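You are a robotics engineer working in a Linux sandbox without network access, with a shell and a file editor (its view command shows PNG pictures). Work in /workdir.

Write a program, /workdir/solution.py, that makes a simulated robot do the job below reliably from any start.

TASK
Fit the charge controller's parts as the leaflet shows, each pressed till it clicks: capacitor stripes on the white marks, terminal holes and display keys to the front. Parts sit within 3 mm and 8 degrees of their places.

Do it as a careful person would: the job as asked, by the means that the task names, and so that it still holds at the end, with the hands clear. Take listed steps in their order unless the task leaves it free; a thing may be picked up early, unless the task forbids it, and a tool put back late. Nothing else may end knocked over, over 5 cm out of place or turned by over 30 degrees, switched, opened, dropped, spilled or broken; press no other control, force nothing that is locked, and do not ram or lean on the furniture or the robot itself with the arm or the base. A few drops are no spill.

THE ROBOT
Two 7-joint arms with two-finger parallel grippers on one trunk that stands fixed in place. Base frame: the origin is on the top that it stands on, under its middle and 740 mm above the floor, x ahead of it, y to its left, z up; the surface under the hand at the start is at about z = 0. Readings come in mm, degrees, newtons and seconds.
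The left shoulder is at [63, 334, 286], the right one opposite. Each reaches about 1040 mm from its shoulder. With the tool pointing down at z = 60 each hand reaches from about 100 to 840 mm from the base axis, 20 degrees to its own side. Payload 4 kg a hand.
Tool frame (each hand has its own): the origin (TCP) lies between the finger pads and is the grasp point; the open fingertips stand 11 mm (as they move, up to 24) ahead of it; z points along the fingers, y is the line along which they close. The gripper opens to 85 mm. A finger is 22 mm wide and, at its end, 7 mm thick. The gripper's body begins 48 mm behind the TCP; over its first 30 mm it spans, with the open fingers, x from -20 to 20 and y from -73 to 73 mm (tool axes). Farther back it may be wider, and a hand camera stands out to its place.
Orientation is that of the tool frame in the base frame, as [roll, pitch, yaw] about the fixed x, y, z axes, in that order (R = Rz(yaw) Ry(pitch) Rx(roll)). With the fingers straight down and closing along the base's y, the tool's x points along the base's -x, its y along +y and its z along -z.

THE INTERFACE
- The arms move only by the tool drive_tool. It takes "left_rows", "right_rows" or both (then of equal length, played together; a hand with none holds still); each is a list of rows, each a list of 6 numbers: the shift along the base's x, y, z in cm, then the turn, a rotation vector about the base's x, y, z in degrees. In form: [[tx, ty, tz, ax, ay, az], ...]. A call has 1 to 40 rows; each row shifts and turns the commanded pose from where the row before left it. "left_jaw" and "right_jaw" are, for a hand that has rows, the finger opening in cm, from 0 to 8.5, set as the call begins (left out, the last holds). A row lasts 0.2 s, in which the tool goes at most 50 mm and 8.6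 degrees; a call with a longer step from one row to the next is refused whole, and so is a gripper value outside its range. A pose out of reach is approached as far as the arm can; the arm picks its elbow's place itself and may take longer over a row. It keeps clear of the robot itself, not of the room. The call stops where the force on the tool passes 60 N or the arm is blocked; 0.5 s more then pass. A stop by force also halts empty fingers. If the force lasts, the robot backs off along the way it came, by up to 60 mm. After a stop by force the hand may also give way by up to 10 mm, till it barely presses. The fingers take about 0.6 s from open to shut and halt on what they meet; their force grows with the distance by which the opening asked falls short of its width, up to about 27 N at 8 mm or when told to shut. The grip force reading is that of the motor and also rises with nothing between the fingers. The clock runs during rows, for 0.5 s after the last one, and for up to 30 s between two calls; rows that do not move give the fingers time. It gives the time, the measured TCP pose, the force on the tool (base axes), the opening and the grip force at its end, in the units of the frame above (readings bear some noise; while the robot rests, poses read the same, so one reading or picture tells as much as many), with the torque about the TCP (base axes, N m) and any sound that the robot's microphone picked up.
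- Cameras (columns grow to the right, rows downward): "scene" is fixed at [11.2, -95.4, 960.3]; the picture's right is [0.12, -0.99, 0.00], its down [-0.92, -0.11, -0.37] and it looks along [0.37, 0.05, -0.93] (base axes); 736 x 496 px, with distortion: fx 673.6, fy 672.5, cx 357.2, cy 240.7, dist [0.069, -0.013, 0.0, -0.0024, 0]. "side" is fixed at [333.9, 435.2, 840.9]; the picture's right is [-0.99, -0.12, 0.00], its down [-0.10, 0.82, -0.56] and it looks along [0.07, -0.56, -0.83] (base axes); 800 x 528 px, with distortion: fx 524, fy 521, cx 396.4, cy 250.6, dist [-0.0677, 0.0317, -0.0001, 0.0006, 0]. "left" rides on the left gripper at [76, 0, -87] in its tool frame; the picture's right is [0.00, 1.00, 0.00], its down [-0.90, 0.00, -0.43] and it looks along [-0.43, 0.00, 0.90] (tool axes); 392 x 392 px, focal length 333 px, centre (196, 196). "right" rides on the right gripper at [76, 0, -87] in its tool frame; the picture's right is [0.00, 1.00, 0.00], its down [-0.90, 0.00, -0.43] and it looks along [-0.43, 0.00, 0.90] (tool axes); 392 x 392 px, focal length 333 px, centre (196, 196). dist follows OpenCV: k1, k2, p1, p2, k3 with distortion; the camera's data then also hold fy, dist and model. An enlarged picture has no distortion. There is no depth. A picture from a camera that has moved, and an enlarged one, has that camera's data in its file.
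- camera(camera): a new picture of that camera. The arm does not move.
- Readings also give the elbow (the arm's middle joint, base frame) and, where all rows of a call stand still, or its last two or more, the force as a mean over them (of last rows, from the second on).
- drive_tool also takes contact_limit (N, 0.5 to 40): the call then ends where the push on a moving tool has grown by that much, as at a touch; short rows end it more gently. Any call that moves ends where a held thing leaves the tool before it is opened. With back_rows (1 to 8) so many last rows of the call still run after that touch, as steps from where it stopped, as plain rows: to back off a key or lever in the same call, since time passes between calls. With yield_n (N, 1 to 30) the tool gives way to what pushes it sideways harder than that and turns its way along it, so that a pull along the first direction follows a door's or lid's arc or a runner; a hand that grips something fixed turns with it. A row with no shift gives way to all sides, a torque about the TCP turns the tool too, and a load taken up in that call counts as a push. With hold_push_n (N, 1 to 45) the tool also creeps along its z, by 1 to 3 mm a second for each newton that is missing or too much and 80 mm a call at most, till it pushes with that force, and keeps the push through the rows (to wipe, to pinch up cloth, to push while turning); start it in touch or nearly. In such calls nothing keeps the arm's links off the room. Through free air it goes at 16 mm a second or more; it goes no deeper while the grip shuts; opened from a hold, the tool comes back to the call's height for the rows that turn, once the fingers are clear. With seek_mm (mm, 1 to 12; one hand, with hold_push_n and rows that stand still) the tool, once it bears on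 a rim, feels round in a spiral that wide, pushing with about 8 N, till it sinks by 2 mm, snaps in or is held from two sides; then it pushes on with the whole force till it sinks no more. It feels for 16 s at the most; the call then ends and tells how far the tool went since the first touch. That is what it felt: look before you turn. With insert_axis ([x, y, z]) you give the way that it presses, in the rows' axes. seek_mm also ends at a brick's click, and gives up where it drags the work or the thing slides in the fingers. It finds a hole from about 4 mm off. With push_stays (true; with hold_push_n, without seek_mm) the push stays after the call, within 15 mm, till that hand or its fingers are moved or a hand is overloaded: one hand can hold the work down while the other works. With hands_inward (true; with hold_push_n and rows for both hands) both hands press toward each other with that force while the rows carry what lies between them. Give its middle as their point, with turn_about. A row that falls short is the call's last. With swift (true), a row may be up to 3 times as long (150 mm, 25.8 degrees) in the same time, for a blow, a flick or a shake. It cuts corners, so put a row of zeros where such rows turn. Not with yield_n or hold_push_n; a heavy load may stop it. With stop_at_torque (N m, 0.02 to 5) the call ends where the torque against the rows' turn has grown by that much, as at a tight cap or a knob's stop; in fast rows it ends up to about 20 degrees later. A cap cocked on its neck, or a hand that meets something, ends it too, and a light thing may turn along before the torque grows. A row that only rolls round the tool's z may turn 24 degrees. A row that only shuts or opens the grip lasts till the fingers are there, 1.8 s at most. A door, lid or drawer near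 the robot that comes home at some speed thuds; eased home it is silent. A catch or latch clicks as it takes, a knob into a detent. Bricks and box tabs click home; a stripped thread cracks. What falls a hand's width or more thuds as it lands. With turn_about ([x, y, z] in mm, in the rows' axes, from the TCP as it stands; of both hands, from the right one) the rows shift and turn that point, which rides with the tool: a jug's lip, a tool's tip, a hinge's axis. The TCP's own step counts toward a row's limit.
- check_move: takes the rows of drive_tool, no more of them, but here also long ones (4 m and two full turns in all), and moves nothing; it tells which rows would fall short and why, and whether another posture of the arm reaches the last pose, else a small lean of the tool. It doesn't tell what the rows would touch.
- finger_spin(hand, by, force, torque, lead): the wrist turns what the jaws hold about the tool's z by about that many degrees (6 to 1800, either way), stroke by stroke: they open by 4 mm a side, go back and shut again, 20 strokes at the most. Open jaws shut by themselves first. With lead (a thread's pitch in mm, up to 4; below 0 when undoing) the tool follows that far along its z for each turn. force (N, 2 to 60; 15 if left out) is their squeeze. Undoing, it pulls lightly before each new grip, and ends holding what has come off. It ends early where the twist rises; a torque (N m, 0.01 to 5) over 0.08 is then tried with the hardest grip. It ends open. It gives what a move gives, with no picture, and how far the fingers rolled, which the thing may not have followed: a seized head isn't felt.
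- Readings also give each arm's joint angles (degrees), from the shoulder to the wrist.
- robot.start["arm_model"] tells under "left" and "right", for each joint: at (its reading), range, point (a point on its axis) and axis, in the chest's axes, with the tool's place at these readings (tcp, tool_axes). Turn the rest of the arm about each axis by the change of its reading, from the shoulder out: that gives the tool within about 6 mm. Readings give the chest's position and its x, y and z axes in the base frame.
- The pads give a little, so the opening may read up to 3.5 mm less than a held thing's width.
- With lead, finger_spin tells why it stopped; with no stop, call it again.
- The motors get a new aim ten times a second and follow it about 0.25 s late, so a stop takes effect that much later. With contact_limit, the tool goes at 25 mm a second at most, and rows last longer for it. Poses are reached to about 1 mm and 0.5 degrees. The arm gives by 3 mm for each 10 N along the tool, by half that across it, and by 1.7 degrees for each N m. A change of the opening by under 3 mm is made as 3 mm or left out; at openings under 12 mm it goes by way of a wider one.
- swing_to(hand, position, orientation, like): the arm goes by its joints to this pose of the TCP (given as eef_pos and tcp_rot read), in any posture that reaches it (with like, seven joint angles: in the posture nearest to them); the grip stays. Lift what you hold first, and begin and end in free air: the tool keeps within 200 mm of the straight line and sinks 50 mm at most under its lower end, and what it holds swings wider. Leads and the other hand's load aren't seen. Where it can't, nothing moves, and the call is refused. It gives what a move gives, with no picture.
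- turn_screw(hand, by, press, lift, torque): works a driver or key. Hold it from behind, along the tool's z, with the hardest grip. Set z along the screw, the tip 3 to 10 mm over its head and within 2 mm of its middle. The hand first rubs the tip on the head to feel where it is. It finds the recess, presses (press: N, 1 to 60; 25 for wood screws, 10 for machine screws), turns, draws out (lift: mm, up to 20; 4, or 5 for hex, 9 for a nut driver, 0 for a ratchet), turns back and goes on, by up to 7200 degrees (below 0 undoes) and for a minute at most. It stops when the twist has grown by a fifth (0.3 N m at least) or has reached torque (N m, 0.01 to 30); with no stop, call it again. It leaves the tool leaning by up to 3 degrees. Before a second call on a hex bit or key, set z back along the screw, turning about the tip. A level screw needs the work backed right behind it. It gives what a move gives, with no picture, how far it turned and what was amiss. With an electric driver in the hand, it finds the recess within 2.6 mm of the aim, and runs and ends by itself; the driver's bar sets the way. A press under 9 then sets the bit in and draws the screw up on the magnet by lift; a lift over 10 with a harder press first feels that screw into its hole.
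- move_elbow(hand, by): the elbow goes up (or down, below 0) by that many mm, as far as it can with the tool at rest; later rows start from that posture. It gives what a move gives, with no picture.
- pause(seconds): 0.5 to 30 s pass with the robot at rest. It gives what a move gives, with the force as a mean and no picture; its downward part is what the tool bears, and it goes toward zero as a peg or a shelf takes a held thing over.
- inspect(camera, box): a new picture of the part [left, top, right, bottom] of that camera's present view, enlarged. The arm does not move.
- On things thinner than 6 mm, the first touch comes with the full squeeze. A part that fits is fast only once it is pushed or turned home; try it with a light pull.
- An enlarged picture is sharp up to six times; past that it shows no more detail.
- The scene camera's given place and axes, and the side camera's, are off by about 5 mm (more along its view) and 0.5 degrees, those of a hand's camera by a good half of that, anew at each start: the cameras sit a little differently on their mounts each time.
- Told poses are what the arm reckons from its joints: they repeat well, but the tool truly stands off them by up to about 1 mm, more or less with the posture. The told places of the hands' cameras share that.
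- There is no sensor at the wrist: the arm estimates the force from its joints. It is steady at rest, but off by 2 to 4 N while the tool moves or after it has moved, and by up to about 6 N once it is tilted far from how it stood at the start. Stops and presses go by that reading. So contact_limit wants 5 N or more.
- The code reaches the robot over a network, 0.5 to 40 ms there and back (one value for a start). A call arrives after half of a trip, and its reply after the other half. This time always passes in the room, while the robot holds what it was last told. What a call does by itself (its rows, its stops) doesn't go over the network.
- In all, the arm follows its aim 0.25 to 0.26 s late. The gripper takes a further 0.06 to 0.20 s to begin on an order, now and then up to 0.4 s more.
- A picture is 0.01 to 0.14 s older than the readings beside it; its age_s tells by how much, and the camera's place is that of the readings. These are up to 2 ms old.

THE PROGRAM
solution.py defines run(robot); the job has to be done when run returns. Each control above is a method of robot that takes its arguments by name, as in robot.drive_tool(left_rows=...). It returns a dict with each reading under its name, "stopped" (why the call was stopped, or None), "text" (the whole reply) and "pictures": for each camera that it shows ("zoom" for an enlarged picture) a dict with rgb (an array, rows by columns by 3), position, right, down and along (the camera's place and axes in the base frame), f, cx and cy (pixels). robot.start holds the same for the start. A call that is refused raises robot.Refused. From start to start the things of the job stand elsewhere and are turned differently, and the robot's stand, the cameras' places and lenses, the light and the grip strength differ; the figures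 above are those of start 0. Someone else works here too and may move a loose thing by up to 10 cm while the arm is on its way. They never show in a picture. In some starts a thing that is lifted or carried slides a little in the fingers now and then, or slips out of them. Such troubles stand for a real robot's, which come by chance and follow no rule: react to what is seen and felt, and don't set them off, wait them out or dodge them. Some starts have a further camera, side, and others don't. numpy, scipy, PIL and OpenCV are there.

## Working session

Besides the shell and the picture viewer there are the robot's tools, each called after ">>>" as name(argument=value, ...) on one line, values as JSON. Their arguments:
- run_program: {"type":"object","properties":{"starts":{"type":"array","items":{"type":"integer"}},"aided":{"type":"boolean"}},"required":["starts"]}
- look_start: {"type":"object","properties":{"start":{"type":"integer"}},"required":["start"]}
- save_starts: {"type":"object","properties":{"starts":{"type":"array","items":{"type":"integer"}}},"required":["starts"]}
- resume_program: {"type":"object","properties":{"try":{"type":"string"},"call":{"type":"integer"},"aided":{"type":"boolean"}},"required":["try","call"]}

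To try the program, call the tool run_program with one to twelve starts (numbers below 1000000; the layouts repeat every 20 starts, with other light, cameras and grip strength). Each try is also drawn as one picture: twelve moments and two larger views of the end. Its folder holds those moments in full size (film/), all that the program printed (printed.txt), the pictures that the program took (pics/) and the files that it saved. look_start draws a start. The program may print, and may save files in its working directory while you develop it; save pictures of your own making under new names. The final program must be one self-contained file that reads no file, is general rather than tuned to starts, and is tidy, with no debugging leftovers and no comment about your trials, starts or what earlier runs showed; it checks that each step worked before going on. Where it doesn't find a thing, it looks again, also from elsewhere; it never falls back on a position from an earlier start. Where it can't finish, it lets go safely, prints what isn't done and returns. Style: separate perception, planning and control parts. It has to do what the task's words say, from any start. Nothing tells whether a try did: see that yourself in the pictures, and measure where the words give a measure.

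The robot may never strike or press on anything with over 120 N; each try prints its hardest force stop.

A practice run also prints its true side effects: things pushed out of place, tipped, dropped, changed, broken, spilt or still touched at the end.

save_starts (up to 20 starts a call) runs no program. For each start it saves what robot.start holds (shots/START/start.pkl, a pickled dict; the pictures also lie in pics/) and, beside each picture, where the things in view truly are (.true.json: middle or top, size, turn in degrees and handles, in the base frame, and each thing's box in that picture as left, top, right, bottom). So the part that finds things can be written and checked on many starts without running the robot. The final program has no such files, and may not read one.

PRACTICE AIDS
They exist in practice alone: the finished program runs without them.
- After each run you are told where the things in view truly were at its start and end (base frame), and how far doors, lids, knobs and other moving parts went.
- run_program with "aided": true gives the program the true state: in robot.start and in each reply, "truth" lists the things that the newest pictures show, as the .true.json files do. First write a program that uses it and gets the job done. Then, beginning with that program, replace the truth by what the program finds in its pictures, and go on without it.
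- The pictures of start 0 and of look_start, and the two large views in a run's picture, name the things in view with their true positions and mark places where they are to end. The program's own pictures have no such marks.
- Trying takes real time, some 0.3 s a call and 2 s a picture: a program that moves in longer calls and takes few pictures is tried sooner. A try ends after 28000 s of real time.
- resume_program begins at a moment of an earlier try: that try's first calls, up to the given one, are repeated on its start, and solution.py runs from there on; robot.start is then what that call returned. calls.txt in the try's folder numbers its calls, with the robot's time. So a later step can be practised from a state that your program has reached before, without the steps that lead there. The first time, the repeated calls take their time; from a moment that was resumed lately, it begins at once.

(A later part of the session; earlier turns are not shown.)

```bash
cd /workdir && cat src/30_perception.py src/31_edges.py src/32_search.py src/33_calib.py src/33_ground.py
```

```text
# ==========================================================================
# Perception
# ==========================================================================

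class View:
    """A picture with its camera's pose and lens."""

    def __init__(self, picture, correction=np.eye(4)):
        self.rgb = np.asarray(picture["rgb"], np.float32)
        axes = np.array([picture["right"], picture["down"], picture["along"]], float).T
        self.told = shift(*picture["position"])
        self.told[:3, :3] = Rotation.from_matrix(axes).as_matrix()
        self.pose = self.told @ correction
        self.focal = np.array([picture["f"], picture.get("fy", picture["f"])], float)
        self.centre = np.array([picture["cx"], picture["cy"]], float) - 0.5
        self.dist = np.array(picture.get("dist", np.zeros(5)), float)
        self.size = np.array(self.rgb.shape[1::-1])

    @property
    def eye(self):
        return self.pose[:3, 3]

    @property
    def tool(self):
        """For a hand's camera: the tool's pose as the picture was taken."""
        return self.told @ inverse(CAMERA_MOUNT)

    def scale(self, pose):
        """Pixels to the mm at a pose."""
        return self.focal[0] / np.linalg.norm(pose[:3, 3] - self.eye)

    def project(self, points):
        local = (np.asarray(points, float) - self.eye) @ self.pose[:3, :3]
        flat = local[..., :2] / np.maximum(local[..., 2:], 1.0)
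        if self.dist.any():
            k1, k2, p1, p2, k3 = self.dist
            x, y = np.moveaxis(flat, -1, 0)
            r2 = np.minimum(x * x + y * y, 1.0)
            gain = 1 + r2 * (k1 + r2 * (k2 + r2 * k3))
            flat = np.stack([x * gain + 2 * p1 * x * y + p2 * (r2 + 2 * x * x),
                             y * gain + p1 * (r2 + 2 * y * y) + 2 * p2 * x * y], axis=-1)
        return flat * self.focal + self.centre

    def rays(self, pixels):
        flat = (np.asarray(pixels, float) - self.centre) / self.focal
        if self.dist.any():
            flat = cv2.undistortPoints(flat.reshape(-1, 1, 2), np.eye(3), self.dist).reshape(flat.shape)
        return unit(np.concatenate([flat, np.ones_like(flat[..., :1])], axis=-1)) @ self.pose[:3, :3].T

    def inside(self, pixels, margin=0.0):
        return ((pixels >= margin) & (pixels <= self.size - 1 - margin)).all(axis=-1)

    def sample(self, pixels):
        """The colours at a two-dimensional array of pixels."""
        return cv2.remap(self.rgb, pixels.astype(np.float32), None, cv2.INTER_LINEAR,
                         borderMode=cv2.BORDER_REPLICATE)


OPPONENT = np.array([[0.29, 0.29, 0.29], [0.71, -0.71, 0.0], [0.41, 0.41, -0.82]]).T


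class Outline:
    """The edges of a shape that a picture should show, with the change of colour across each."""

    def __init__(self, view, shape, pose, scene):
        points, tangents, index, crease = shape.outline(carry(inverse(pose), view.eye))
        world = carry(pose, points)
        keep = np.flatnonzero(view.inside(view.project(world), 4))
        depth = np.linalg.norm(world[keep] - view.eye, axis=1)
        keep = keep[scene.cast(view.eye, unit(world[keep] - view.eye), shrink=0.5)[0] > depth - 0.5]
        self.view, self.scale = view, view.scale(pose)
        self.points, self.pixels = points[keep], view.project(world[keep])
        self.runs = unit(view.project(carry(pose, self.points + 0.1 * tangents[keep])) - self.pixels)
        self.normals = self.runs[:, ::-1] * (1, -1)

        gap = max(0.3 * self.scale, 0.6)
        sides = np.concatenate([self.pixels - gap * self.normals, self.pixels + gap * self.normals])
        colours, things = scene.paint(view.eye, view.rays(sides))
        before, behind = np.split(colours, 2)
        border = np.not_equal(*np.split(things, 2))
        owners = shape.owners[index[keep]]
        own = shape.colours[owners]
        self.strokes = shape.strokes[owners]
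        alone = np.minimum(length(before - own), length(behind - own)) > 40
        line = 0.5 * (own - LACQUER) * (alone | (shape.halves[owners, 0] < 3))[:, None]
        contrast = np.where(self.strokes[:, None], line, behind - before) @ OPPONENT
        strength = length(contrast)
        shiny = (own == STEEL).all(axis=1)
        self.sense = unit(contrast) * ((length(contrast * (0.4, 1, 1)) > 22) & ~shiny)[:, None]
        self.faint = np.clip(0.15 * strength, 4, 10)
        notable = np.clip(strength / 25 + shiny, border * (before + behind).min(axis=1) / 500, 1)
        self.expected = shape.weights[index[keep]] * np.where(crease[keep], 0.3, 1.0) * notable

    def response(self, slopes):
        """How strongly the slopes of colour (points, trials, channels) speak for each edge."""
        size = length(slopes)
        agree = np.maximum(dot(slopes, self.sense[:, None]), 0)
        return np.where(self.sense.any(axis=1)[:, None], agree ** 2 / np.maximum(size, 1e-3), size)

    def trace(self, reach):
        """Finds each edge in the picture, within `reach` mm of where it should be."""
        self.found, self.weights = self.pixels, self.expected
        if not len(self.points):
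            return self
        width = max(reach * self.scale, 1.5)
        step = max(0.5, width / 24)
        sharp, soft = max(0.7, step) / step, max(0.3 * self.scale, 0.7, step) / step
        margin = int(2.5 * soft) + 1
        steps = np.arange(-int(width / step) - margin - 1, int(width / step) + margin + 2) * step
        line = self.pixels[:, None] + steps[:, None] * self.normals[:, None]
        profile = sum(self.view.sample(line + s * 0.3 * self.scale * self.runs[:, None]) for s in (-1, 0, 1))
        profile = (profile - profile.mean(axis=1, keepdims=True)) / 3 @ OPPONENT
        slopes = np.where(self.strokes[:, None, None], -3 * soft ** 2 * gaussian_filter1d(profile, soft, 1, order=2),
                          2.5 * sharp * gaussian_filter1d(profile, sharp, 1, order=1))
        score, steps = self.response(slopes[:, margin:-margin]), steps[margin:-margin]
        peak = (score[:, 1:-1] >= score[:, :-2]) & (score[:, 1:-1] > score[:, 2:])
        rating = peak * score[:, 1:-1] * np.exp(-0.5 * (steps[1:-1] / width) ** 2)
        best, row = rating.argmax(axis=1) + 1, np.arange(len(score))
        low, top, high = (score[row, best + d] for d in (-1, 0, 1))
        fine = np.clip(0.5 * (low - high) / np.minimum(low - 2 * top + high, -1e-6), -0.5, 0.5)
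        self.found = self.pixels + (steps[best] + fine * step)[:, None] * self.normals
        self.weights = self.expected * rating.any(axis=1) * np.clip((top - 1.5) / self.faint, 0, 1)
        return self

    def misses(self, pose):
        """How far, in pixels, each point lies off its traced edge with the shape at that pose."""
        return dot(self.view.project(carry(pose, self.points)) - self.found, self.normals)

    def rate(self, poses, blur):
        """For each of many poses near its own: the weight of the outline that falls on fitting edges."""
        if not len(self.points):
            return np.zeros(len(poses))
        sigma = max(blur * self.scale, 0.7)
        smooth = cv2.GaussianBlur((self.view.rgb @ OPPONENT).astype(np.float32), (0, 0), sigma)
        world = np.einsum("kij,nj->nki", poses[:, :3, :3], self.points) + poses[:, :3, 3]
        pixels = self.view.project(world).astype(np.float32)
        right, down = (cv2.remap(cv2.Sobel(smooth, -1, *order, scale=2.5 * sigma / 8), pixels, None, cv2.INTER_LINEAR)
                       for order in ((1, 0), (0, 1)))
        across, along = (right * way[:, :1, None] + down * way[:, 1:, None] for way in (self.normals, self.runs))
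        response = np.maximum(self.response(across) - length(along), 0)
        return self.expected @ (response / (response + self.faint[:, None]))


def trials(pose, *ranges, axes=np.eye(4)):
    """A pose, varied by all combinations of the values given for three shifts and three turns in those axes."""
    steps = np.array(np.meshgrid(*ranges), float).reshape(6, -1).T.reshape(-1, 2, 3) @ axes[:3, :3].T
    poses = np.tile(pose, (len(steps), 1, 1))
    poses[:, :3, :3] = Rotation.from_rotvec(steps[:, 1], degrees=True).as_matrix() @ pose[:3, :3]
    poses[:, :3, 3] += steps[:, 0]
    return poses


def span(reach, step):
    return np.arange(-round(reach / step), round(reach / step) + 1) * step


def best_trial(views, shape, pose, poses, others, blur=0.4):
    """Of many poses near `pose`, the one at which the shape's outline best falls on the pictures' edges."""
    scene = Scene([(shape, pose), *others])
    return poses[sum(Outline(view, shape, pose, scene).rate(poses, blur) for view in views).argmax()]


@dataclass
class Fit:
    """A fitted pose; how much of the expected outline bears it out, and how much was in view."""
    pose: np.ndarray
    support: float
    extent: float
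    outlines: list


def fit_pose(views, shape, guess, spread, others=(), reaches=(1.0, 0.5), axes=np.eye(4)):
    """Moves a shape from `guess` till its edges lie on those of the pictures.

    `spread` is how far it may go (three shifts and three turns in those
    axes); `others` are the shapes round it, with their poses.
    """
    pose, into_axes = guess, np.kron(np.eye(2), axes[:3, :3].T @ guess[:3, :3])
    stiffness = into_axes.T @ np.diag(1 / np.maximum(spread, 1e-3) ** 2) @ into_axes
    for reach in reaches:
        scene = Scene([(shape, pose), *others])
        outlines = [Outline(view, shape, pose, scene).trace(reach) for view in views]
        for cut in (1.2, 0.8, 0.6):
            matrix, pull = stiffness.copy(), stiffness @ offset(pose, guess)
            for outline in outlines:
                miss = outline.misses(pose)
                slopes = np.stack([outline.misses(pose @ nudge(0.01 * e)) - miss for e in np.eye(6)], 1) / 0.01
                trust = np.maximum(1 - (miss / max(cut * reach * outline.scale, 1.2)) ** 2, 0) ** 2
                weight = outline.weights * trust / max(1.0, 0.25 * outline.scale) ** 2
                matrix += slopes.T @ (weight[:, None] * slopes)
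                pull -= slopes.T @ (weight * miss)
            pose = pose @ nudge(np.linalg.solve(matrix, pull))
    extent = sum(outline.expected.sum() for outline in outlines)
    borne = sum(outline.weights[np.abs(outline.misses(pose)) < max(0.35 * outline.scale, 0.8)].sum()
                for outline in outlines)
    return Fit(pose, borne / max(extent, 1e-6), extent, outlines)


def level_grid(middle, radius, cell):
    """The points of a level square round `middle`: rows run along y, columns along x."""
    steps = np.arange(-int(radius / cell), int(radius / cell) + 1) * cell
    x, y = np.meshgrid(steps, steps)
    return np.stack([x, y, np.zeros_like(x)], axis=-1) + middle


def flattened(view, grid, cell):
    """The picture as it falls on a level grid; what it doesn't show is taken as table."""
    pixels = view.project(grid)
    blur = 0.4 * cell * view.focal[0] / np.linalg.norm(grid.mean(axis=(0, 1)) - view.eye)
    colours = cv2.remap(cv2.GaussianBlur(view.rgb, (0, 0), max(blur, 0.3)), pixels.astype(np.float32), None,
                        cv2.INTER_LINEAR)
    colours[~view.inside(pixels)] = TABLE
    return colours


def likeness(colours):
    """Colours in the form in which they are compared: brightness counts less than hue."""
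    return cv2.GaussianBlur((np.sqrt(colours) * 12 @ OPPONENT).astype(np.float32), (0, 0), 0.7)


def search(view, placed, middle, radius, headings, cell, margin=8.0):
    """Finds the level pose, within `radius` of `middle`, at which a group of shapes looks most like the picture.

    Gives the correlation and the pose.
    """
    middle = np.asarray(middle, float)
    size = max(np.abs(carry(pose, shape.edges[:, 0])[:, :2]).max() for shape, pose in placed) * 1.42 + margin
    window, area = level_grid(middle, size, cell), level_grid(middle, int(size / cell) * cell + radius, cell)
    picture = likeness(flattened(view, area, cell))
    rays = unit(window - view.eye).reshape(-1, 3)
    rim = cv2.getStructuringElement(cv2.MORPH_ELLIPSE, (2 * int(margin / cell) + 1,) * 2)
    best = -1.0, shift(*middle)
    for angle in headings:
        pose = shift(*middle) @ turn(z=angle)
        colours, number = Scene([(shape, pose @ at) for shape, at in placed]).paint(view.eye, rays)
        mask = cv2.dilate((number >= 0).reshape(window.shape[:2]).astype(np.uint8), rim)
        scores = correlation(picture, likeness(colours.reshape(window.shape)), mask)
        row, column = np.unravel_index(scores.argmax(), scores.shape)
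        if scores[row, column] > best[0]:
            half = len(window) // 2
            best = float(scores[row, column]), shift(*area[row + half, column + half]) @ turn(z=angle)
    return best


def correlation(picture, template, mask):
    """The normalised correlation of a masked template; flat regions score low."""
    mask = mask.astype(np.float32)
    count = mask.sum()
    template = (template - (template * mask[..., None]).sum(axis=(0, 1)) / count) * mask[..., None]
    power = float((template ** 2).sum())
    spread = cv2.matchTemplate((picture ** 2).sum(axis=2), mask, cv2.TM_CCORR)
    for channel in cv2.split(picture):
        spread -= cv2.matchTemplate(channel, mask, cv2.TM_CCORR) ** 2 / count
    return cv2.matchTemplate(picture, template, cv2.TM_CCORR) / np.sqrt(power * np.maximum(spread, 0.25 * power))


def locate(view, placed, middle, radius, headings):
    """A coarse search for a large thing, then a finer one."""
    _, pose = search(view, placed, middle, radius, headings, 4.0, 12.0)
    return search(view, placed, pose[:3, 3], 8.0, heading(pose) + np.arange(-6, 6.1, 1.5), 2.0)


def calibrate(views, board):
    """Finds how a hand's camera truly sits on its mount, from pictures of the board in several postures.

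    Gives the camera's correction, the board's pose and the least support of any picture.
    """
    fits = []
    for view in views:
        _, guess = search(view, [(BOARD, np.eye(4))], board[:3, 3], 20.0, heading(board) + np.arange(-3, 3.1, 1.5), 1.5)
        fits.append(fit_pose([view], BOARD, guess, (8, 8, 8, 1, 1, 2), reaches=(3.0, 2.0, 1.0, 0.5)))
    start = shift(*fits[0].pose[:2, 3], BOARD_HEIGHT) @ turn(z=heading(fits[0].pose))

    def misfit(values):
        correction, pose = nudge(values[:6]), start @ nudge(values[6:])
        rows = [values / (3, 3, 5, 0.3, 0.3, 0.3, 20, 20, 0.7, 0.05, 0.05, 5)]
        for view, fit in zip(views, fits):
            seen = view.told @ correction @ inverse(view.pose) @ fit.pose
            rows.append(offset(pose, seen) / (0.25, 0.25, 0.25, 0.12, 0.12, 0.05))
        return np.concatenate(rows)

    values = least_squares(misfit, np.zeros(12), loss="soft_l1", f_scale=2.0).x
    return nudge(values[:6]), start @ nudge(values[6:]), min(fit.support for fit in fits)



def disc(radius):
    return cv2.getStructuringElement(cv2.MORPH_ELLIPSE, (2 * int(radius) + 1,) * 2)


def is_table(colours):
    """Which colours have the hue of the table, in light or in shade."""
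    red, green, blue = np.moveaxis(colours + 3, -1, 0)
    return (red < 0.3 * (green + blue)) & (np.abs(np.log(blue / green)) < 0.3) & (green > 15)


MAP_CORNER, MAP_SIZE = np.array([-100, -800]), np.array([1000, 1600])


class Ground:
    """Where the pictures have shown bare table. Anything else that isn't part of the job is in the way."""

    CELL, LOW, TALL = 5, 55.0, 500.0

    def __init__(self):
        x, y = np.meshgrid(*(np.arange(0, size, self.CELL) + self.CELL / 2 for size in MAP_SIZE))
        self.grid = np.stack([x + MAP_CORNER[0], y + MAP_CORNER[1], np.zeros_like(x)], axis=-1)
        self.bare = np.zeros(x.shape, bool)

    def note(self, view):
        pixels = view.project(self.grid)
        self.bare |= view.inside(pixels) & is_table(view.sample(pixels))

    def is_bare(self, places):
        x, y = np.moveaxis(np.clip(places[..., :2] - MAP_CORNER, 0, MAP_SIZE - 1) // self.CELL, -1, 0).astype(int)
        return self.bare[y, x]

    def heights(self, known):
        """For each cell, how high a strange thing may stand there: narrow ones are taken as low."""
        free = cv2.morphologyEx(self.bare.astype(np.uint8), cv2.MORPH_OPEN, disc(1))
        for shape, pose in known:
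            corners = (carry(pose, shape.corners) - self.grid[0, 0])[:, :2] / self.CELL
            hull = cv2.convexHull(np.round(corners).astype(np.int32))
            cv2.fillConvexPoly(free, hull, 1)
            cv2.polylines(free, [hull], True, 1, 5)
        low, tall = (cv2.morphologyEx(1 - free, cv2.MORPH_OPEN, disc(radius)) for radius in (2, 8))
        return np.maximum(low * self.LOW, tall * self.TALL).astype(np.float32)
```

```bash
cd /workdir && cat src/33_loose.py src/34_bench.py; cat dbg.py inj.py ed.py
```

```text
def affinity(colours, others):
    """How alike colours are, from 0 to 1. Light and shade count little."""
    first, second = ((each + 10) @ OPPONENT for each in (colours, others))
    hue = first[..., 1:] / first[..., :1] - second[..., 1:] / second[..., :1]
    return 1 / (1 + 36 * dot(hue, hue) + 1.4 * np.log(first[..., 0] / second[..., 0]) ** 2)


def grain(colours):
    """A picture's edges as vectors of twice their angle, so that light on dark counts as dark on light."""
    smooth = likeness(colours)
    right, down = (cv2.Sobel(smooth, -1, *order, scale=1 / 8) for order in ((1, 0), (0, 1)))
    power = dot(right, right) + dot(down, down) + 4.0
    return np.dstack([dot(right, right) - dot(down, down), 2 * dot(right, down)]) / power[..., None]


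def facing(point, eye):
    """The frame at a point whose z axis goes to the eye."""
    sight = unit(eye - point)
    return shift(*point) @ turn(*unit(np.cross(UP, sight)) * np.degrees(np.arccos(sight[2])))


class Album:
    """How a kind of part looks from all sides: its edges, and where it shows each of its colours."""

    EYE, BACKDROP, CHANCE = 200 * UP, (255, 0, 255), 0.2

    def __init__(self, kind):
        self.kind, corners = kind, kind.shape.corners
        self.middle = (corners.min(axis=0) + corners.max(axis=0)) / 2
        self.radius = length(corners - self.middle).max()
        self.cell = max(1.0, self.radius / 16)
        self.half = int(self.radius / self.cell) + 3
        self.palette = np.unique(kind.shape.colours, axis=0)
        pictures, poses = [], []
        for tilt in np.arange(0, 181, 22.5):
            for roll in np.linspace(0, 360, max(4 * round(4 * np.sin(np.radians(tilt))), 1), endpoint=False):
                pose = turn(x=tilt) @ turn(z=roll)
                layers = self.portrait(pose)
                for angle in range(0, 360, 10):
                    warp = cv2.getRotationMatrix2D((2 * self.half,) * 2, -angle, 1.0) / 2
                    picture = cv2.warpAffine(layers, warp, (2 * self.half + 1,) * 2, flags=cv2.INTER_NEAREST)
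                    picture[..., :2] = picture[..., :2] @ turn(z=2 * angle)[:2, :2].T
                    pictures.append(picture)
                    poses.append(turn(z=angle) @ pose)
        self.pictures, self.poses = np.array(pictures), np.array(poses)
        self.colour = self.palette[self.pictures[..., 2:].sum(axis=(0, 1, 2)).argmax()]
        self.dues = 0.3 * (self.pictures[..., :2] ** 2).sum(axis=(1, 2, 3))

    def plane(self, margin):
        return level_grid(np.zeros(3), (self.half + margin + 0.1) * self.cell, self.cell / 2)

    def portrait(self, pose):
        """The part's edges and the patches of its colours, seen from above when it is turned to that pose."""
        plane, scene = self.plane(0), Scene([(self.kind.shape, pose @ shift(*-self.middle))])
        _, number, normal = scene.cast(self.EYE, unit(plane - self.EYE).reshape(-1, 3))
        paints = np.where(number[:, None] < 0, self.BACKDROP, scene.colours[number]).reshape(plane.shape)
        shading = (0.9 + normal @ (0.1, 0.15, 0.1)).reshape(*plane.shape[:2], 1)
        patches = [(paints == paint).all(axis=2) for paint in self.palette]
        return cv2.GaussianBlur(np.dstack([grain(paints * shading), *patches]).astype(np.float32), (0, 0), 1.0)

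    def match(self, view, frame, known, reach):
        """How well a view agrees with each picture, at each shift of up to `reach` cells in a frame's plane."""
        plane = carry(frame, self.plane(reach))
        colours = flattened(view, plane, self.cell / 2)
        behind = known.paint(view.eye, unit(plane - view.eye).reshape(-1, 3))[0].reshape(plane.shape)
        usual = np.maximum(affinity(colours, behind), self.CHANCE)
        odds = [0.15 * np.tanh(np.log(affinity(colours, paint) / usual)) for paint in self.palette]
        layers = cv2.GaussianBlur(np.dstack([grain(colours), *odds]).astype(np.float32), (0, 0), 1.5)[::2, ::2]
        windows = np.lib.stride_tricks.sliding_window_view(layers, self.pictures.shape[1:])
        scores = self.pictures.reshape(len(self.poses), -1) @ windows.reshape((2 * reach + 1) ** 2, -1).T
        return (scores - self.dues[:, None]).reshape(-1, 2 * reach + 1, 2 * reach + 1)

    def spot(self, view, ray, known, reach):
        """The best agreement near a line of sight, and where the part's middle would then be."""
        distance = min(known.cast(view.eye, ray[None])[0][0], view.eye[2] / -ray[2])
        frame = facing(view.eye + ray * (distance - 10), view.eye)
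        scores = self.match(view, frame, known, reach).max(axis=0)
        row, column = np.array(np.unravel_index(scores.argmax(), scores.shape)) - reach
        return scores.max(), carry(frame, (column * self.cell, row * self.cell, 0))

    def guesses(self, views, point, known, count=3):
        """The poses near a point, in different attitudes, that agree best with all the views together."""
        reach, steps = int(16 / self.cell), lattice((-8, 8), (-8, 8), (-14, 16), 1.2 * self.cell)
        frames = [facing(point, view.eye) for view in views]
        poses, total = frames[0] @ self.poses, 0.0
        for view, frame in zip(views, frames):
            own, seen = (Rotation.from_matrix(each[:, :3, :3]).as_quat() for each in (self.poses, inverse(frame) @ poses))
            column, row = np.clip(np.round(steps @ frame[:3, :2] / self.cell).astype(int) + reach, 0, 2 * reach).T
            total += self.match(view, frame, known, reach)[np.abs(seen @ own.T).argmax(axis=1)][:, row, column]
        chosen, axes = [], [2] if self.kind.round else [0, 1, 2]
        for index in np.argsort(-total.max(axis=1))[:400]:
            pose = shift(*steps[total[index].argmax()]) @ poses[index] @ shift(*-self.middle)
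            new = all(np.abs(np.diag(inverse(pose) @ other)[axes]).min() < 0.87 for other in chosen)
            if new and len(chosen) < count and not known.buries(self.kind.shape, pose):
                chosen.append(pose)
        return chosen


def sightings(view, album, bench, fingers, near):
    """The places where a hand's picture may show a part that isn't accounted for, the likeliest first."""
    known = Scene([fingers, *bench.things()])
    pixels = np.dstack(np.meshgrid(*(np.arange(0, size, 2.0) for size in view.size)))
    rays, colours = view.rays(pixels), view.sample(pixels)
    behind, things = (np.array(rows) for rows in zip(*(known.paint(view.eye, row) for row in rays)))
    places = view.eye - rays * (view.eye[2] / rays[..., 2:])
    familiar = (things > 0) | bench.ground.is_bare(places)
    colours *= np.median(behind[familiar].sum(axis=1) / (colours[familiar].sum(axis=1) + 1))
    hue = affinity(colours, 0.9 * album.colour)
    odd_colours = np.maximum(hue - np.maximum(affinity(colours, behind), album.CHANCE), 0)
    odd_edges = np.maximum(length(grain(colours)) - cv2.dilate(length(grain(behind)), disc(1)), 0)
    hidden = cv2.dilate((things == 0).astype(np.uint8), disc(6))
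    evidence = (odd_colours + hue * odd_edges) * np.where(familiar, 1, 0.2) * (1 - hidden)
    blur = album.radius / 8 * view.focal[0] / view.eye[2]
    evidence = cv2.GaussianBlur(evidence, (0, 0), blur) / (1 + (length(places - near) / 120) ** 2)
    peaks = np.argwhere((evidence == cv2.dilate(evidence, disc(3 * blur))) & (evidence > 0.003))
    peaks = sorted(map(tuple, peaks), key=lambda peak: -evidence[peak])[:12]
    spots = [(evidence[peak], *album.spot(view, rays[peak], known, 8)) for peak in peaks]
    return [point for _, _, point in sorted(spots, key=lambda spot: -spot[0] * max(spot[1], 10))]


def resemblance(views, shape, pose, others):
    """How well a shape at that pose agrees with the pictures.

    Gives the agreement of its pattern of light and dark, that of its colours,
    and that of the colours which would be there without it.
    """
    corners, scenes, results = carry(pose, shape.corners), (Scene([(shape, pose), *others]), Scene(others)), []
    middle = corners.mean(axis=0)
    for view in views:
        plane = carry(facing(middle, view.eye), level_grid(np.zeros(3), length(corners - middle).max(), 0.5))
        (painted, things), (bare, _) = (scene.paint(view.eye, unit(plane - view.eye).reshape(-1, 3)) for scene in scenes)
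        own = cv2.erode((things == 0).reshape(plane.shape[:2]).astype(np.uint8), disc(1)) > 0
        picture, painted, bare = flattened(view, plane, 0.5), painted.reshape(plane.shape), bare.reshape(plane.shape)
        if own.sum() > 50:
            model, seen = (tones - tones.mean(axis=0) for tones in (likeness(each)[own] for each in (painted, picture)))
            power = (dot(model, model).mean() + 9) * (dot(seen, seen).mean() + 9)
            results.append((dot(model, seen).mean() / np.sqrt(power),
                            *(affinity(each, picture)[own].mean() for each in (painted, bare))))
    return np.mean(results or [(0, 0, 0)], axis=0)


def find_loose(views, album, point, others, sites):
    """The fit of a part that lies near a point in any attitude, or stands in one of the sites there; or None.

    The first view is the one from above.
    """
    kind, known, middle = album.kind, Scene(others), shift(z=album.kind.size[2] / 2)

    def best(guesses):
        fits = [fit_pose(views, kind.shape, guess, (3, 3, 3, 8, 8, 8), others, (2.5, 1.5, 1.0, 0.5)) for guess in guesses]
        return max(fits, key=lambda fit: fit.support + 0.5 * resemblance(views, kind.shape, fit.pose, others)[0] -
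                   known.buries(kind.shape, fit.pose))

    def turned(pose, turns):
        return [pose @ middle @ each @ inverse(middle) for each in turns]

    _, point = album.spot(views[0], unit(point - views[0].eye), known, 5)
    guesses = album.guesses(views, point, known)
    guesses += [site.pose for site in sites if length((site.pose[:3, 3] - point)[:2]) < 15]
    if not guesses:
        return None
    fit = best(guesses)
    if fit.support < 0.7:
        fit = best(turned(fit.pose, [turn(*axis) for axis in np.r_[[(0, 0, 0)], np.eye(3), -np.eye(3)] * 10]))
    rolls = np.arange(0, kind.period, 30 if kind.round else 180)
    fit = best(turned(fit.pose, [turn(x=flip) @ turn(z=roll) for flip in (0, 180) for roll in rolls]))
    pattern, colouring, usual = resemblance(views, kind.shape, fit.pose, others)
    whole = sum(Outline(view, kind.shape, fit.pose, Scene([(kind.shape, fit.pose)])).expected.sum() for view in views)
    note("loose", kind.middle(fit.pose), lean(fit.pose), heading(fit.pose), fit.support, fit.extent / whole, pattern, colouring, usual)
    alike = fit.extent > 0.5 * whole and pattern > 0.15 and colouring > max(0.2, usual + 0.6 - fit.support * 1.1)
    sunk = carry(fit.pose, kind.shape.corners)[:, 2].min() < -3.5 or known.buries(kind.shape, fit.pose)
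    return fit if alike and not sunk else None

@dataclass(eq=False)
class Fixture:
    """The board or a tray, with the arm on whose side it stands."""
    name: str
    shape: Shape
    side: str
    pose: np.ndarray


@dataclass(eq=False)
class Site:
    """A seat on the board or a slot in a tray."""
    fixture: Fixture
    place: np.ndarray

    @property
    def pose(self):
        return self.fixture.pose @ self.place

    def turns(self, period):
        return [Site(self.fixture, self.place @ turn(z=angle)) for angle in range(0, 360, period)]


@dataclass(eq=False)
class Part:
    """A part, the slot that it came in and its seat. It stands in a site, is loose at a pose, or is to be sought."""
    kind: Kind
    slot: Site
    seat: Site
    site: Site = None
    loose: np.ndarray = None
    last: np.ndarray = None
    clicked: bool = False
    misses: tuple = ()

    @property
    def pose(self):
        return self.site.pose if self.site else self.loose

    @property
    def seated(self):
        return self.site is not None and self.site.fixture is self.seat.fixture

    @property
    def fitted(self):
        return self.seated and self.clicked

    def lose(self, last):
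        self.site, self.loose, self.last = None, None, last

    def settle(self, pose):
        """Notes where it was seen: in its seat, in its slot, or loose."""
        self.site, self.loose = None, pose
        plain = self.kind.round and self.kind.period < 360
        for site in self.seat.turns(self.kind.period) + self.slot.turns(180):
            x, y, z, *_, roll = offset(site.pose, pose)
            if np.hypot(x, y) < 2 and z < self.kind.lead - 1.2 and lean(pose) < 8 and (plain or abs(roll) < 8):
                self.site = site
        self.clicked &= self.seated and pose[2, 3] < self.seat.pose[2, 3] + 1.5


class Bench:
    """What is known of the board, the trays and the parts."""

    def __init__(self):
        self.board = Fixture("board", BOARD, "left", None)
        self.trays = [Fixture(f"{side} tray", tray_shape(packing), side, None)
                      for side, packing in zip(("left", "right"), PACKING)]
        slots = [(kind, Site(tray, shift(x, y) @ turn(z=angle)))
                 for tray, packing in zip(self.trays, PACKING) for kind, x, y, angle in packing]
        self.parts = []
        for kind, place in LEAFLET:
            _, slot = slots.pop([packed for packed, _ in slots].index(kind))
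            self.parts.append(Part(kind, slot, Site(self.board, shift(*place)), slot))
        self.ground = Ground()

    def contents(self, fixture):
        """A fixture and the parts that stand in it, in its own frame."""
        return [(fixture.shape, np.eye(4))] + [(part.kind.shape, part.site.place) for part in self.parts
                                               if part.site and part.site.fixture is fixture]

    def vacancies(self, kind):
        """The empty slots that suit a kind's pins, each both ways round."""
        taken = [part.site.pose[:3, 3] for part in self.parts if part.site]
        slots = [part.slot for part in self.parts
                 if part.kind.feet[0] > kind.feet[0] - 0.1 and abs(part.kind.feet[1] - kind.feet[1]) < 0.1]
        return [site for slot in slots for site in slot.turns(180)
                if all(length(slot.pose[:3, 3] - place) > 5 for place in taken)]

    def sites_for(self, part):
        """The sites in which a part may stand, each in all the ways that it fits."""
        return part.seat.turns(part.kind.period) + self.vacancies(part.kind)

    def things(self, *but):
        """Each shape on the bench with its pose, leaving out some."""
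        return ([(each.shape, each.pose) for each in (self.board, *self.trays) if each not in but] +
                [(part.kind.shape, part.pose) for part in self.parts if part not in but and part.pose is not None])


def find_fixture(view, contents, middle, radius, headings):
    """A fixture's pose in a hand's picture, from its own edges and those of the parts in it."""
    _, guess = locate(view, contents, middle, radius, headings)
    whole = Shape([replace(solid, pose=pose @ solid.pose) for shape, pose in contents for solid in shape.solids], 2.0)
    guess = best_trial([view], whole, guess, trials(guess, span(4, 1), span(4, 1), 0, 0, 0, span(2, 1)), [], 0.7)
    return fit_pose([view], whole, guess, (3, 3, 0.1, 0.05, 0.05, 2), reaches=(2.0, 1.0, 0.7))


def find_again(view, fixture, others):
    """A fixture's pose in a picture from just over it, if it has hardly moved."""
    near = trials(fixture.pose, span(3, 0.6), span(3, 0.6), 0, 0, 0, 0)
    start = best_trial([view], fixture.shape, fixture.pose, near, others)
    return fit_pose([view], fixture.shape, start, (1, 1, 1, 0.03, 0.03, 0.1), others, (1.5, 0.7, 0.5))


def likelier(plain, bold, margin=0.08):
    """Of two fits the first, unless the second is clearly better."""
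    return bold if bold.support > plain.support + margin else plain


def find_near(views, kind, guess, others, reach):
    """A part that lies as `guess` has it, though it may have been shifted by `reach` and turned a little."""
    swivel = 0.5 if kind.round and abs(guess[2, 2]) > 0.98 else 3.0
    spread = (3, 3, 0.3 * len(views) ** 2, 0.01, 0.01, swivel)
    near = trials(guess, span(reach, 0.8), span(reach, 0.8), 0, 0, 0, span(swivel, 3))
    starts = guess, best_trial(views[-1:], kind.shape, guess, near, others)
    return likelier(*(fit_pose(views, kind.shape, start, spread, others) for start in starts), margin=0.0)


def stripe_roll(view, pose, others):
    """How far an upright capacitor is turned from that pose, by the stripe on its rim; 0 if that doesn't show."""
    angles = np.arange(-180, 180)
    radial = -np.c_[np.cos(np.radians(angles)), np.sin(np.radians(angles)), np.zeros(360)]
    rim = carry(pose, np.multiply.outer((7.3, 7.7, 8.1), radial) + CAPACITOR.size[2] * UP)
    tones = np.median(view.sample(view.project(rim)).mean(axis=2), axis=0)
    seen = Scene(others).cast(view.eye, unit(rim[1] - view.eye))[0] > length(rim[1] - view.eye)
    dark, light = np.percentile(tones * seen, (50, 90))
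    bright = np.clip((tones - dark) / max(light - dark, 1) - 0.45, -0.25, 0.25) * seen
    scores = uniform_filter1d(bright, 69, mode="wrap") - 1e-4 * np.abs(angles)
    if light < 1.5 * dark + 8 or scores.max() < 0.1:
        return 0.0
    aside = wrapped(angles - angles[scores.argmax()])
    return angles[scores.argmax()] + aside[(bright > 0) & (np.abs(aside) < 45)].mean()


def find_slid(view, kind, expected, others):
    """An upright part between the fingers, which may have slid or tipped in them."""
    axes = turn(z=heading(view.tool @ turn(z=90)) + 90)

    def fit(start, *spread):
        return fit_pose([view], kind.shape, start, spread, others, (0.7, 0.5), axes)

    def seek(start, *ranges):
        return best_trial([view], kind.shape, start, trials(start, *ranges, axes=axes), others, blur=0.3)

    still = fit(expected, 0.03, 0.03, 0.3, 0.05, 0.05, 0.05)
    slid = fit(seek(expected, 0, 0, np.arange(-9, 4, 0.3), 0, 0, 0), 0.03, 0.03, 1.0, 0.05, 0.05, 0.05)
    level = fit(seek(slid.pose, span(2, 0.4), 0, span(2, 0.4), 0, 0, 0), 1.0, 0.1, 1.0, 0.05, 0.05, 0.05)
    askew = fit(seek(slid.pose, span(3, 0.5), 0, span(2, 0.5), 0, span(12, 2), 0), 1.0, 0.1, 1.0, 0.3, 3.0, 0.05)
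    note("held", still.support, slid.support, level.support, askew.support, offset(expected, askew.pose))
    upright = likelier(still, slid)
    tipped = length(offset(upright.pose, askew.pose)[3:5]) > 6 and askew.support > max(upright.support, level.support) + 0.12
    return askew if tipped else upright


def find_held(view, kind, held, others):
    """A part that was at `held` in the tool's frame. A capacitor may also have rolled."""
    fit = find_slid(view, kind, view.tool @ held, others)
    roll = stripe_roll(view, fit.pose, others) if kind is CAPACITOR else 0
    return find_slid(view, kind, view.tool @ held @ turn(z=roll), others) if abs(roll) > 3 else fit


def find_proud(view, kind, seat, others):
    """A part that stands in its seat, though perhaps not home."""
    proud = best_trial([view], kind.shape, seat, trials(seat, 0, 0, np.arange(0, kind.lead + 1, 0.4), 0, 0, 0), others)
    return likelier(*(fit_pose([view], kind.shape, start, (0.15, 0.15, 0.2, 0.1, 0.1, 0.1), others) for start in (seat, proud)))


import pickle, sys
np.set_printoptions(precision=2,suppress=True,linewidth=200)
LOG=open('log.txt','w'); CALLS=[0]; NOTES=[]
HELD=[None]; LAST=[None]
def note(*a):
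    if a[0] in('REF','CUR'): HELD[0]=a[1]; a=a[:1]
    s=' '.join(f'{x:.2f}' if isinstance(x,float) else str(x) for x in a); LOG.write(s+'\n'); LOG.flush(); NOTES.append(s)
    if s.startswith(('REFUSED')): print(CALLS[0],[n for n in NOTES if n.startswith('=====')][-1:],s)
class Spy:
    def __init__(s,robot): s.r=robot; s.start=robot.start; s.Refused=robot.Refused
    def __getattr__(s,name):
        f=getattr(s.r,name)
        def g(**o):
            r=f(**o); CALLS[0]+=1; LAST[0]=r.get('truth')
            if name in('drive_tool','swing_to'):
                h=o.get('hand') or ('left' if 'left_rows' in o else 'right')
                ex={k:v for k,v in r.items() if not k.startswith(('left','right','chest','stopped')) and k not in('text','pictures','truth','clock','arm_model')}
                opt={k:v for k,v in o.items() if 'rows' not in k and k!='insert_axis'} if name=='drive_tool' else f"SWING to {np.round(o['position'],1)} like {np.round(o['like'])} got {np.round(r[h+'_joint angles'])} E{r[h+'_elbow']}"
                ex={k:v for k,v in ex.items() if 'so far' not in k}
                if any('leant' in k for k in ex): print(CALLS[0],ex)
                LOG.write(f"   #{CALLS[0]} {r['clock']} {h[0]} {r[h+'_eef_pos']} {r[h+'_tcp_rot']} F{r[h+'_force']} op {r[h+'_opening']}/{r[h+'_gripper_force']} E{r[h+'_elbow'][1]} {opt or ''} {(r['stopped'] or '')[:110]} {ex or ''}\n")
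            elif r.get('pictures'):
                p=dict(list(r['pictures'].values())[0]); p['rgb']=cv2.imencode('.png',np.asarray(p['rgb'],np.uint8))[1].tobytes()
                arm=JOB[0].arms.get(o.get('camera')) if JOB else None
                m=dict(picture=p,camera=o.get('camera'),correction=arm.correction if arm else np.eye(4),opening=arm.opening if arm else 0,state=state() if JOB else None,truth=r.get('truth'),held=HELD[0])
                pickle.dump(m,open(f'v{CALLS[0]:03d}.pkl','wb'))
                LOG.write(f"   #{CALLS[0]} {name} {o.get('camera')}"+(f" aim-cam {offset(View(list(r["pictures"].values())[0]).tool,arm.pose)} bias {arm.bias}" if arm else '')+'\n')
            LOG.flush()
            return r
        return g
JOB=[]
def state():
    j=JOB[0]; b=j.bench
    return dict(order=1,board=b.board.pose,trays=[t.pose for t in b.trays],parts=[(p.site and ([b.board,*b.trays].index(p.site.fixture),p.site.place),p.loose,p.clicked) for p in b.parts],bare=np.packbits(b.ground.bare),load={s:a.load and b.parts.index(a.load) for s,a in j.arms.items()},arms={s:(a.correction,a.bias.copy(),a.pose) for s,a in j.arms.items()})
_init=Job.__init__
def init(self,robot): _init(self,robot); JOB[:]=[self]
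Job.__init__=init
_run=run
def run(robot):
    _run(Spy(robot))
    print('clicked',sum(p.fitted for p in JOB[0].bench.parts),'rim',sum(n.startswith('rim') for n in NOTES),'calls',CALLS[0])

RNG=[None]; PLAN=[None]; COUNT={}
_pick=Job.pick; _travel=Arm.travel; _move=Arm.move
def let_fall(arm,rise=0):
    load=arm.load; arm.load=None; PLAN[0]=None; COUNT[load]=COUNT.get(load,0)+1
    note('INJECT',load.kind.name,arm.pose[:3,3]); print('inject',load.kind.name,np.round(arm.pose[:3,3]))
    arm.set_jaw(arm.opening+7)
    if rise: _move(arm,shift(z=rise)@arm.aim)
    arm.set_jaw(0); arm.load=load; arm.drive([np.zeros(6)])
def pick(self,arm,part,plan):
    if RNG[0] is None: RNG[0]=np.random.default_rng(int(abs(self.bench.trays[0].pose[0,3])*1000))
    r=RNG[0]; PLAN[0]=None
    if r.random()<RATE/(1+COUNT.get(part,0))**2: PLAN[0]=r.choice(['lift','up','swing'],p=[.15,.15,.7])
    _pick(self,arm,part,plan)
def move(self,*t,**o):
    if self.load and PLAN[0]=='lift':
        _move(self,shift(z=RNG[0].uniform(1,9))@self.aim); let_fall(self,35)
    return _move(self,*t,**o)
def travel(self,target,*later):
    if self.load and PLAN[0]=='up':
        _move(self,shift(z=RNG[0].uniform(15,70))@self.aim); let_fall(self,25)
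    if self.load and PLAN[0]=='swing':
        _move(self,raised(self.aim,125)); f=min(RNG[0].uniform(0,1.15),1)
        _move(self,shift(*(target-self.aim)[:2,3]*f)@self.aim); let_fall(self)
    return _travel(self,target,*later)
Job.pick=pick; Arm.travel=travel; Arm.move=move
RATE=0.25
def sub(f,a,b):
    f='src/'+f if not f.startswith(('dbg','dev')) else f
    s=open(f).read(); assert a in s,(f,a); open(f,'w').write(s.replace(a,b))
def cut(f,a,b,new):
    f='src/'+f if not f.startswith(('dbg','dev')) else f
    s=open(f).read(); i=s.index(a); j=s.index(b,i) if b else len(s); open(f,'w').write(s[:i]+new+s[j:])
```

```bash
cd /workdir && ls runs | tail -12; cat y9.sh; cat dev.py; grep -n "REFUSED" runs/020_start76/log.txt | head -5; grep -c REFUSED runs/0*/log.txt | grep -v ":0"
```

```text
019_start67
020_start68
020_start69
020_start70
020_start71
020_start72
020_start73
020_start74
020_start75
020_start76
020_start77
mock
awk -v a="===== $2" 'index($0,a)==1&&!d{f=1;d=1;print;next} /=====/&&index($0,a)!=1{f=0} f' runs/$1/log.txt | grep -v "CUR\|SWING" | sed -e 's/aim-cam.*//' -e 's/E[-0-9.]* //' | cut -c1-130 | grep -v "^   #[0-9]* [0-9.]* [lr]\|camera" | sed -e 's/^   //' -e 's/  */ /g' -e 's/\(touch \[ *[-0-9.]* [-0-9.]* [-0-9.]*\).*/\1]/' -e 's/\(close board \[ *[-0-9.]* [-0-9.]* [-0-9.]*\).*/\1]/' | tr '\n' ' ' | sed -e 's/close board/\nclose/g' -e 's/inspect [a-z]*//g'; echo
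import glob,pickle,sys,json
exec(''.join(open(f).read() for f in sorted(glob.glob('/workdir/src/*.py'))))
np.set_printoptions(precision=2,suppress=True,linewidth=170)
def load(f): return pickle.load(open(f,'rb'))
def save(f,im): cv2.imwrite(f,np.clip(im,0,255).astype(np.uint8)[...,::-1])
HE0={'left':nudge([-0.87,-2.83,1.94,-0.07,-0.05,-0.23]),'right':nudge([1.17,0.69,-5.08,-0.13,-0.16,0])}
def ortho(views,pose,xr,yr,z=0,s=8):
    X,Y=np.meshgrid(np.arange(xr[0]*s,xr[1]*s)/s,np.arange(yr[1]*s,yr[0]*s,-1)/s)
    P=carry(pose,np.stack([X,Y,0*X+z],-1)); out=np.zeros(X.shape+(3,),np.float32)
    for v in views:
        uv=v.project(P); m=v.inside(uv,-.5); out[m]=v.sample(uv)[m]
    return out
def overlay(e,pose,k=3,crop=None,img=None):
    v=e.view; im=cv2.resize(np.clip(v.rgb*1.25,0,255).astype(np.uint8),None,fx=k,fy=k,interpolation=cv2.INTER_CUBIC) if img is None else img
    if len(e.points):
      uv=(v.project(carry(pose,e.points))+.5)*k-.5; m=e.misses(pose); sc=v.focal[0]/np.linalg.norm(pose[:3,3]-v.eye)
      for p,w,x,d in zip(uv,e.weights,e.expected,m):
        if x<.03: continue
        c=(0,255,0) if w>.3*x and abs(d)<max(.35*sc,.8) else (255,0,255)
        cv2.circle(im,tuple(np.round(p*16).astype(int)),14,c,-1,cv2.LINE_AA,4)
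    return im
def crop(im,v,P,r,k,out=300):
    c=(v.project(P)+.5)*k; rr=int(r*k*v.focal[0]/np.linalg.norm(P-v.eye))
    return cv2.resize(cv2.getRectSubPix(im,(2*rr,2*rr),tuple(c)),(out,out),interpolation=cv2.INTER_AREA)
def mosaic(fs,he):
    ps=[load(f) for f in sorted(fs)]; n=max(int(f[-5]) for f in fs)+1
    p=dict(ps[0]); p['rgb']=np.vstack([np.hstack([q['rgb'] for q in ps[i:i+n]]) for i in range(0,len(ps),n)]); return View(p,he)
def grid(ims,n):
    ims=list(ims)
    while len(ims)%n: ims.append(ims[0]*0)
    return np.vstack([np.hstack(ims[i:i+n]) for i in range(0,len(ims),n)])
def rv(run,n):
    m=load(f'{run}/v{n:03d}.pkl'); f=[q for q in sorted(glob.glob(f'{run}/pics/*.json'),key=lambda q:int(q.split('/')[-1].split('_')[0])) if '/000_' not in q][sorted(int(q.split('/v')[-1][:-4]) for q in glob.glob(f'{run}/v*.pkl')).index(n)]
    p=json.load(open(f)); p['rgb']=cv2.imread(f[:-4]+'png')[...,::-1].copy()
    v=View(p,m['correction']); v.meta=m; return v
KINDS={k.name:k for k,_ in LEAFLET}
def wrist_angle(pose):
    x, y, _, _ = Rotation.from_matrix(pose[:3, :3]).as_quat()
    return 315 + wrapped(2 * np.degrees(np.arctan2(y, x)) - 315)

def rv(run,n):
    m=load(f'{run}/v{n:03d}.pkl'); p=dict(m['picture']); p['rgb']=cv2.imdecode(np.frombuffer(p['rgb'],np.uint8),1)
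    v=View(p,m['correction']); v.meta=m; return v
def bench_from(m):
    b=Bench(); s=m['state']; b.board.pose=s['board']; F=[b.board,*b.trays]
    for t,p in zip(b.trays,s['trays']): t.pose=p
    if 'order' not in s: b.parts=oldorder(b)
    for p,(site,loose,fitted) in zip(b.parts,s['parts']): p.site,p.loose,p.clicked=site and Site(F[site[0]],site[1]),loose,fitted
    if 'bare' in s: b.ground.bare=np.unpackbits(s['bare']).reshape(b.ground.bare.shape)>0
    return b

def oldorder(b): return sorted(b.parts,key=lambda p:(b.trays.index(p.slot.fixture),-p.slot.place[1,3],p.slot.place[0,3]))
def note(*a): pass
184:REFUSED [ -3.5  -3.2   1.9 126.8   0.   56.1 -84.4] [  36.56  -23.48  -16.83  141.34   14.69   64.46 -103.66]
186:REFUSED [ 16.4 -13.7   1.1 134.4   9.8  59.  -86.8] [  36.56  -23.48  -16.83  141.34   14.69   64.46 -103.66]
188:REFUSED [ 35.3 -19.5   0.7 138.3  15.4  62.6 -97.3] [  36.56  -23.48  -16.83  141.34   14.69   64.46 -103.66]
190:REFUSED [ 18.4 -23.3 -17.  139.6  11.1  61.8 -89.3] [  36.56  -23.48  -16.83  141.34   14.69   64.46 -103.66]
191:REFUSED [ 18.4 -23.3 -17.  139.6  11.1  61.8 -89.3] [ 28.85 -23.03 -17.5  140.54  12.72  63.25 -98.35]
runs/015_start35/log.txt:3
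runs/017_start54/log.txt:11
runs/017_start57/log.txt:89
runs/019_start59/log.txt:1
runs/019_start61/log.txt:1
runs/020_start69/log.txt:250
runs/020_start71/log.txt:320
runs/020_start73/log.txt:1
runs/020_start76/log.txt:411
```

```bash
cd /workdir && grep -h REFUSED runs/0*/log.txt | sed 's/.*\] \[/[/' | awk '{printf "%d %d %d %d %d %d %d\n", substr($1,2)+0 ? substr($1,2)+0 : $2, $2,$3,$4,$5,$6,$7}' | sort | uniq -c | sort -rn | head -30; ls runs/020_start76 | head -20; grep -n -i "refus" runs/020_start76/calls.txt | head -5
```

```text
    549 36 36 -23 -16 141 14 64
     29 33 33 -25 -14 135 12 71
     29 26 26 -26 -18 135 11 70
     21 27 27 -23 -17 140 12 63
     18 15 15 -29 -24 136 8 69
     16 27 27 -25 -16 135 12 70
     14 27 27 -26 -18 135 11 70
     13 29 29 -22 -17 140 12 63
     13 25 25 -27 -18 135 11 70
     13 24 24 -26 -20 138 11 66
     13 110 110 65 33 86 9 93
     12 37 37 -24 -15 138 13 68
     11 28 28 -22 -17 140 12 63
     10 27 27 -25 -16 135 11 70
     10 26 26 -26 -18 137 11 68
      9 31 31 -23 -17 140 13 63
      9 28 28 -23 -17 140 12 63
      9 15 15 -29 -25 137 8 67
      9 15 15 -29 -25 137 7 67
      9 15 15 -29 -25 136 7 69
      9 14 14 -29 -25 135 7 69
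      8 27 27 -23 -16 140 12 63
      7 34 34 -22 -17 140 13 63
      7 31 31 -23 -18 140 13 63
      7 30 30 -22 -18 140 12 61
      7 26 26 -26 -19 137 11 68
      7 16 16 -29 -24 136 8 69
      7 15 15 -29 -25 135 7 69
      6 78 78 69 0 59 67 85
      6 25 25 -27 -18 136 11 69
calls.txt
film
film.png
log.txt
pics
printed.txt
solution.py
v003.pkl
v005.pkl
v007.pkl
v009.pkl
v011.pkl
v013.pkl
v016.pkl
v020.pkl
v022.pkl
v024.pkl
v026.pkl
v028.pkl
v030.pkl
```

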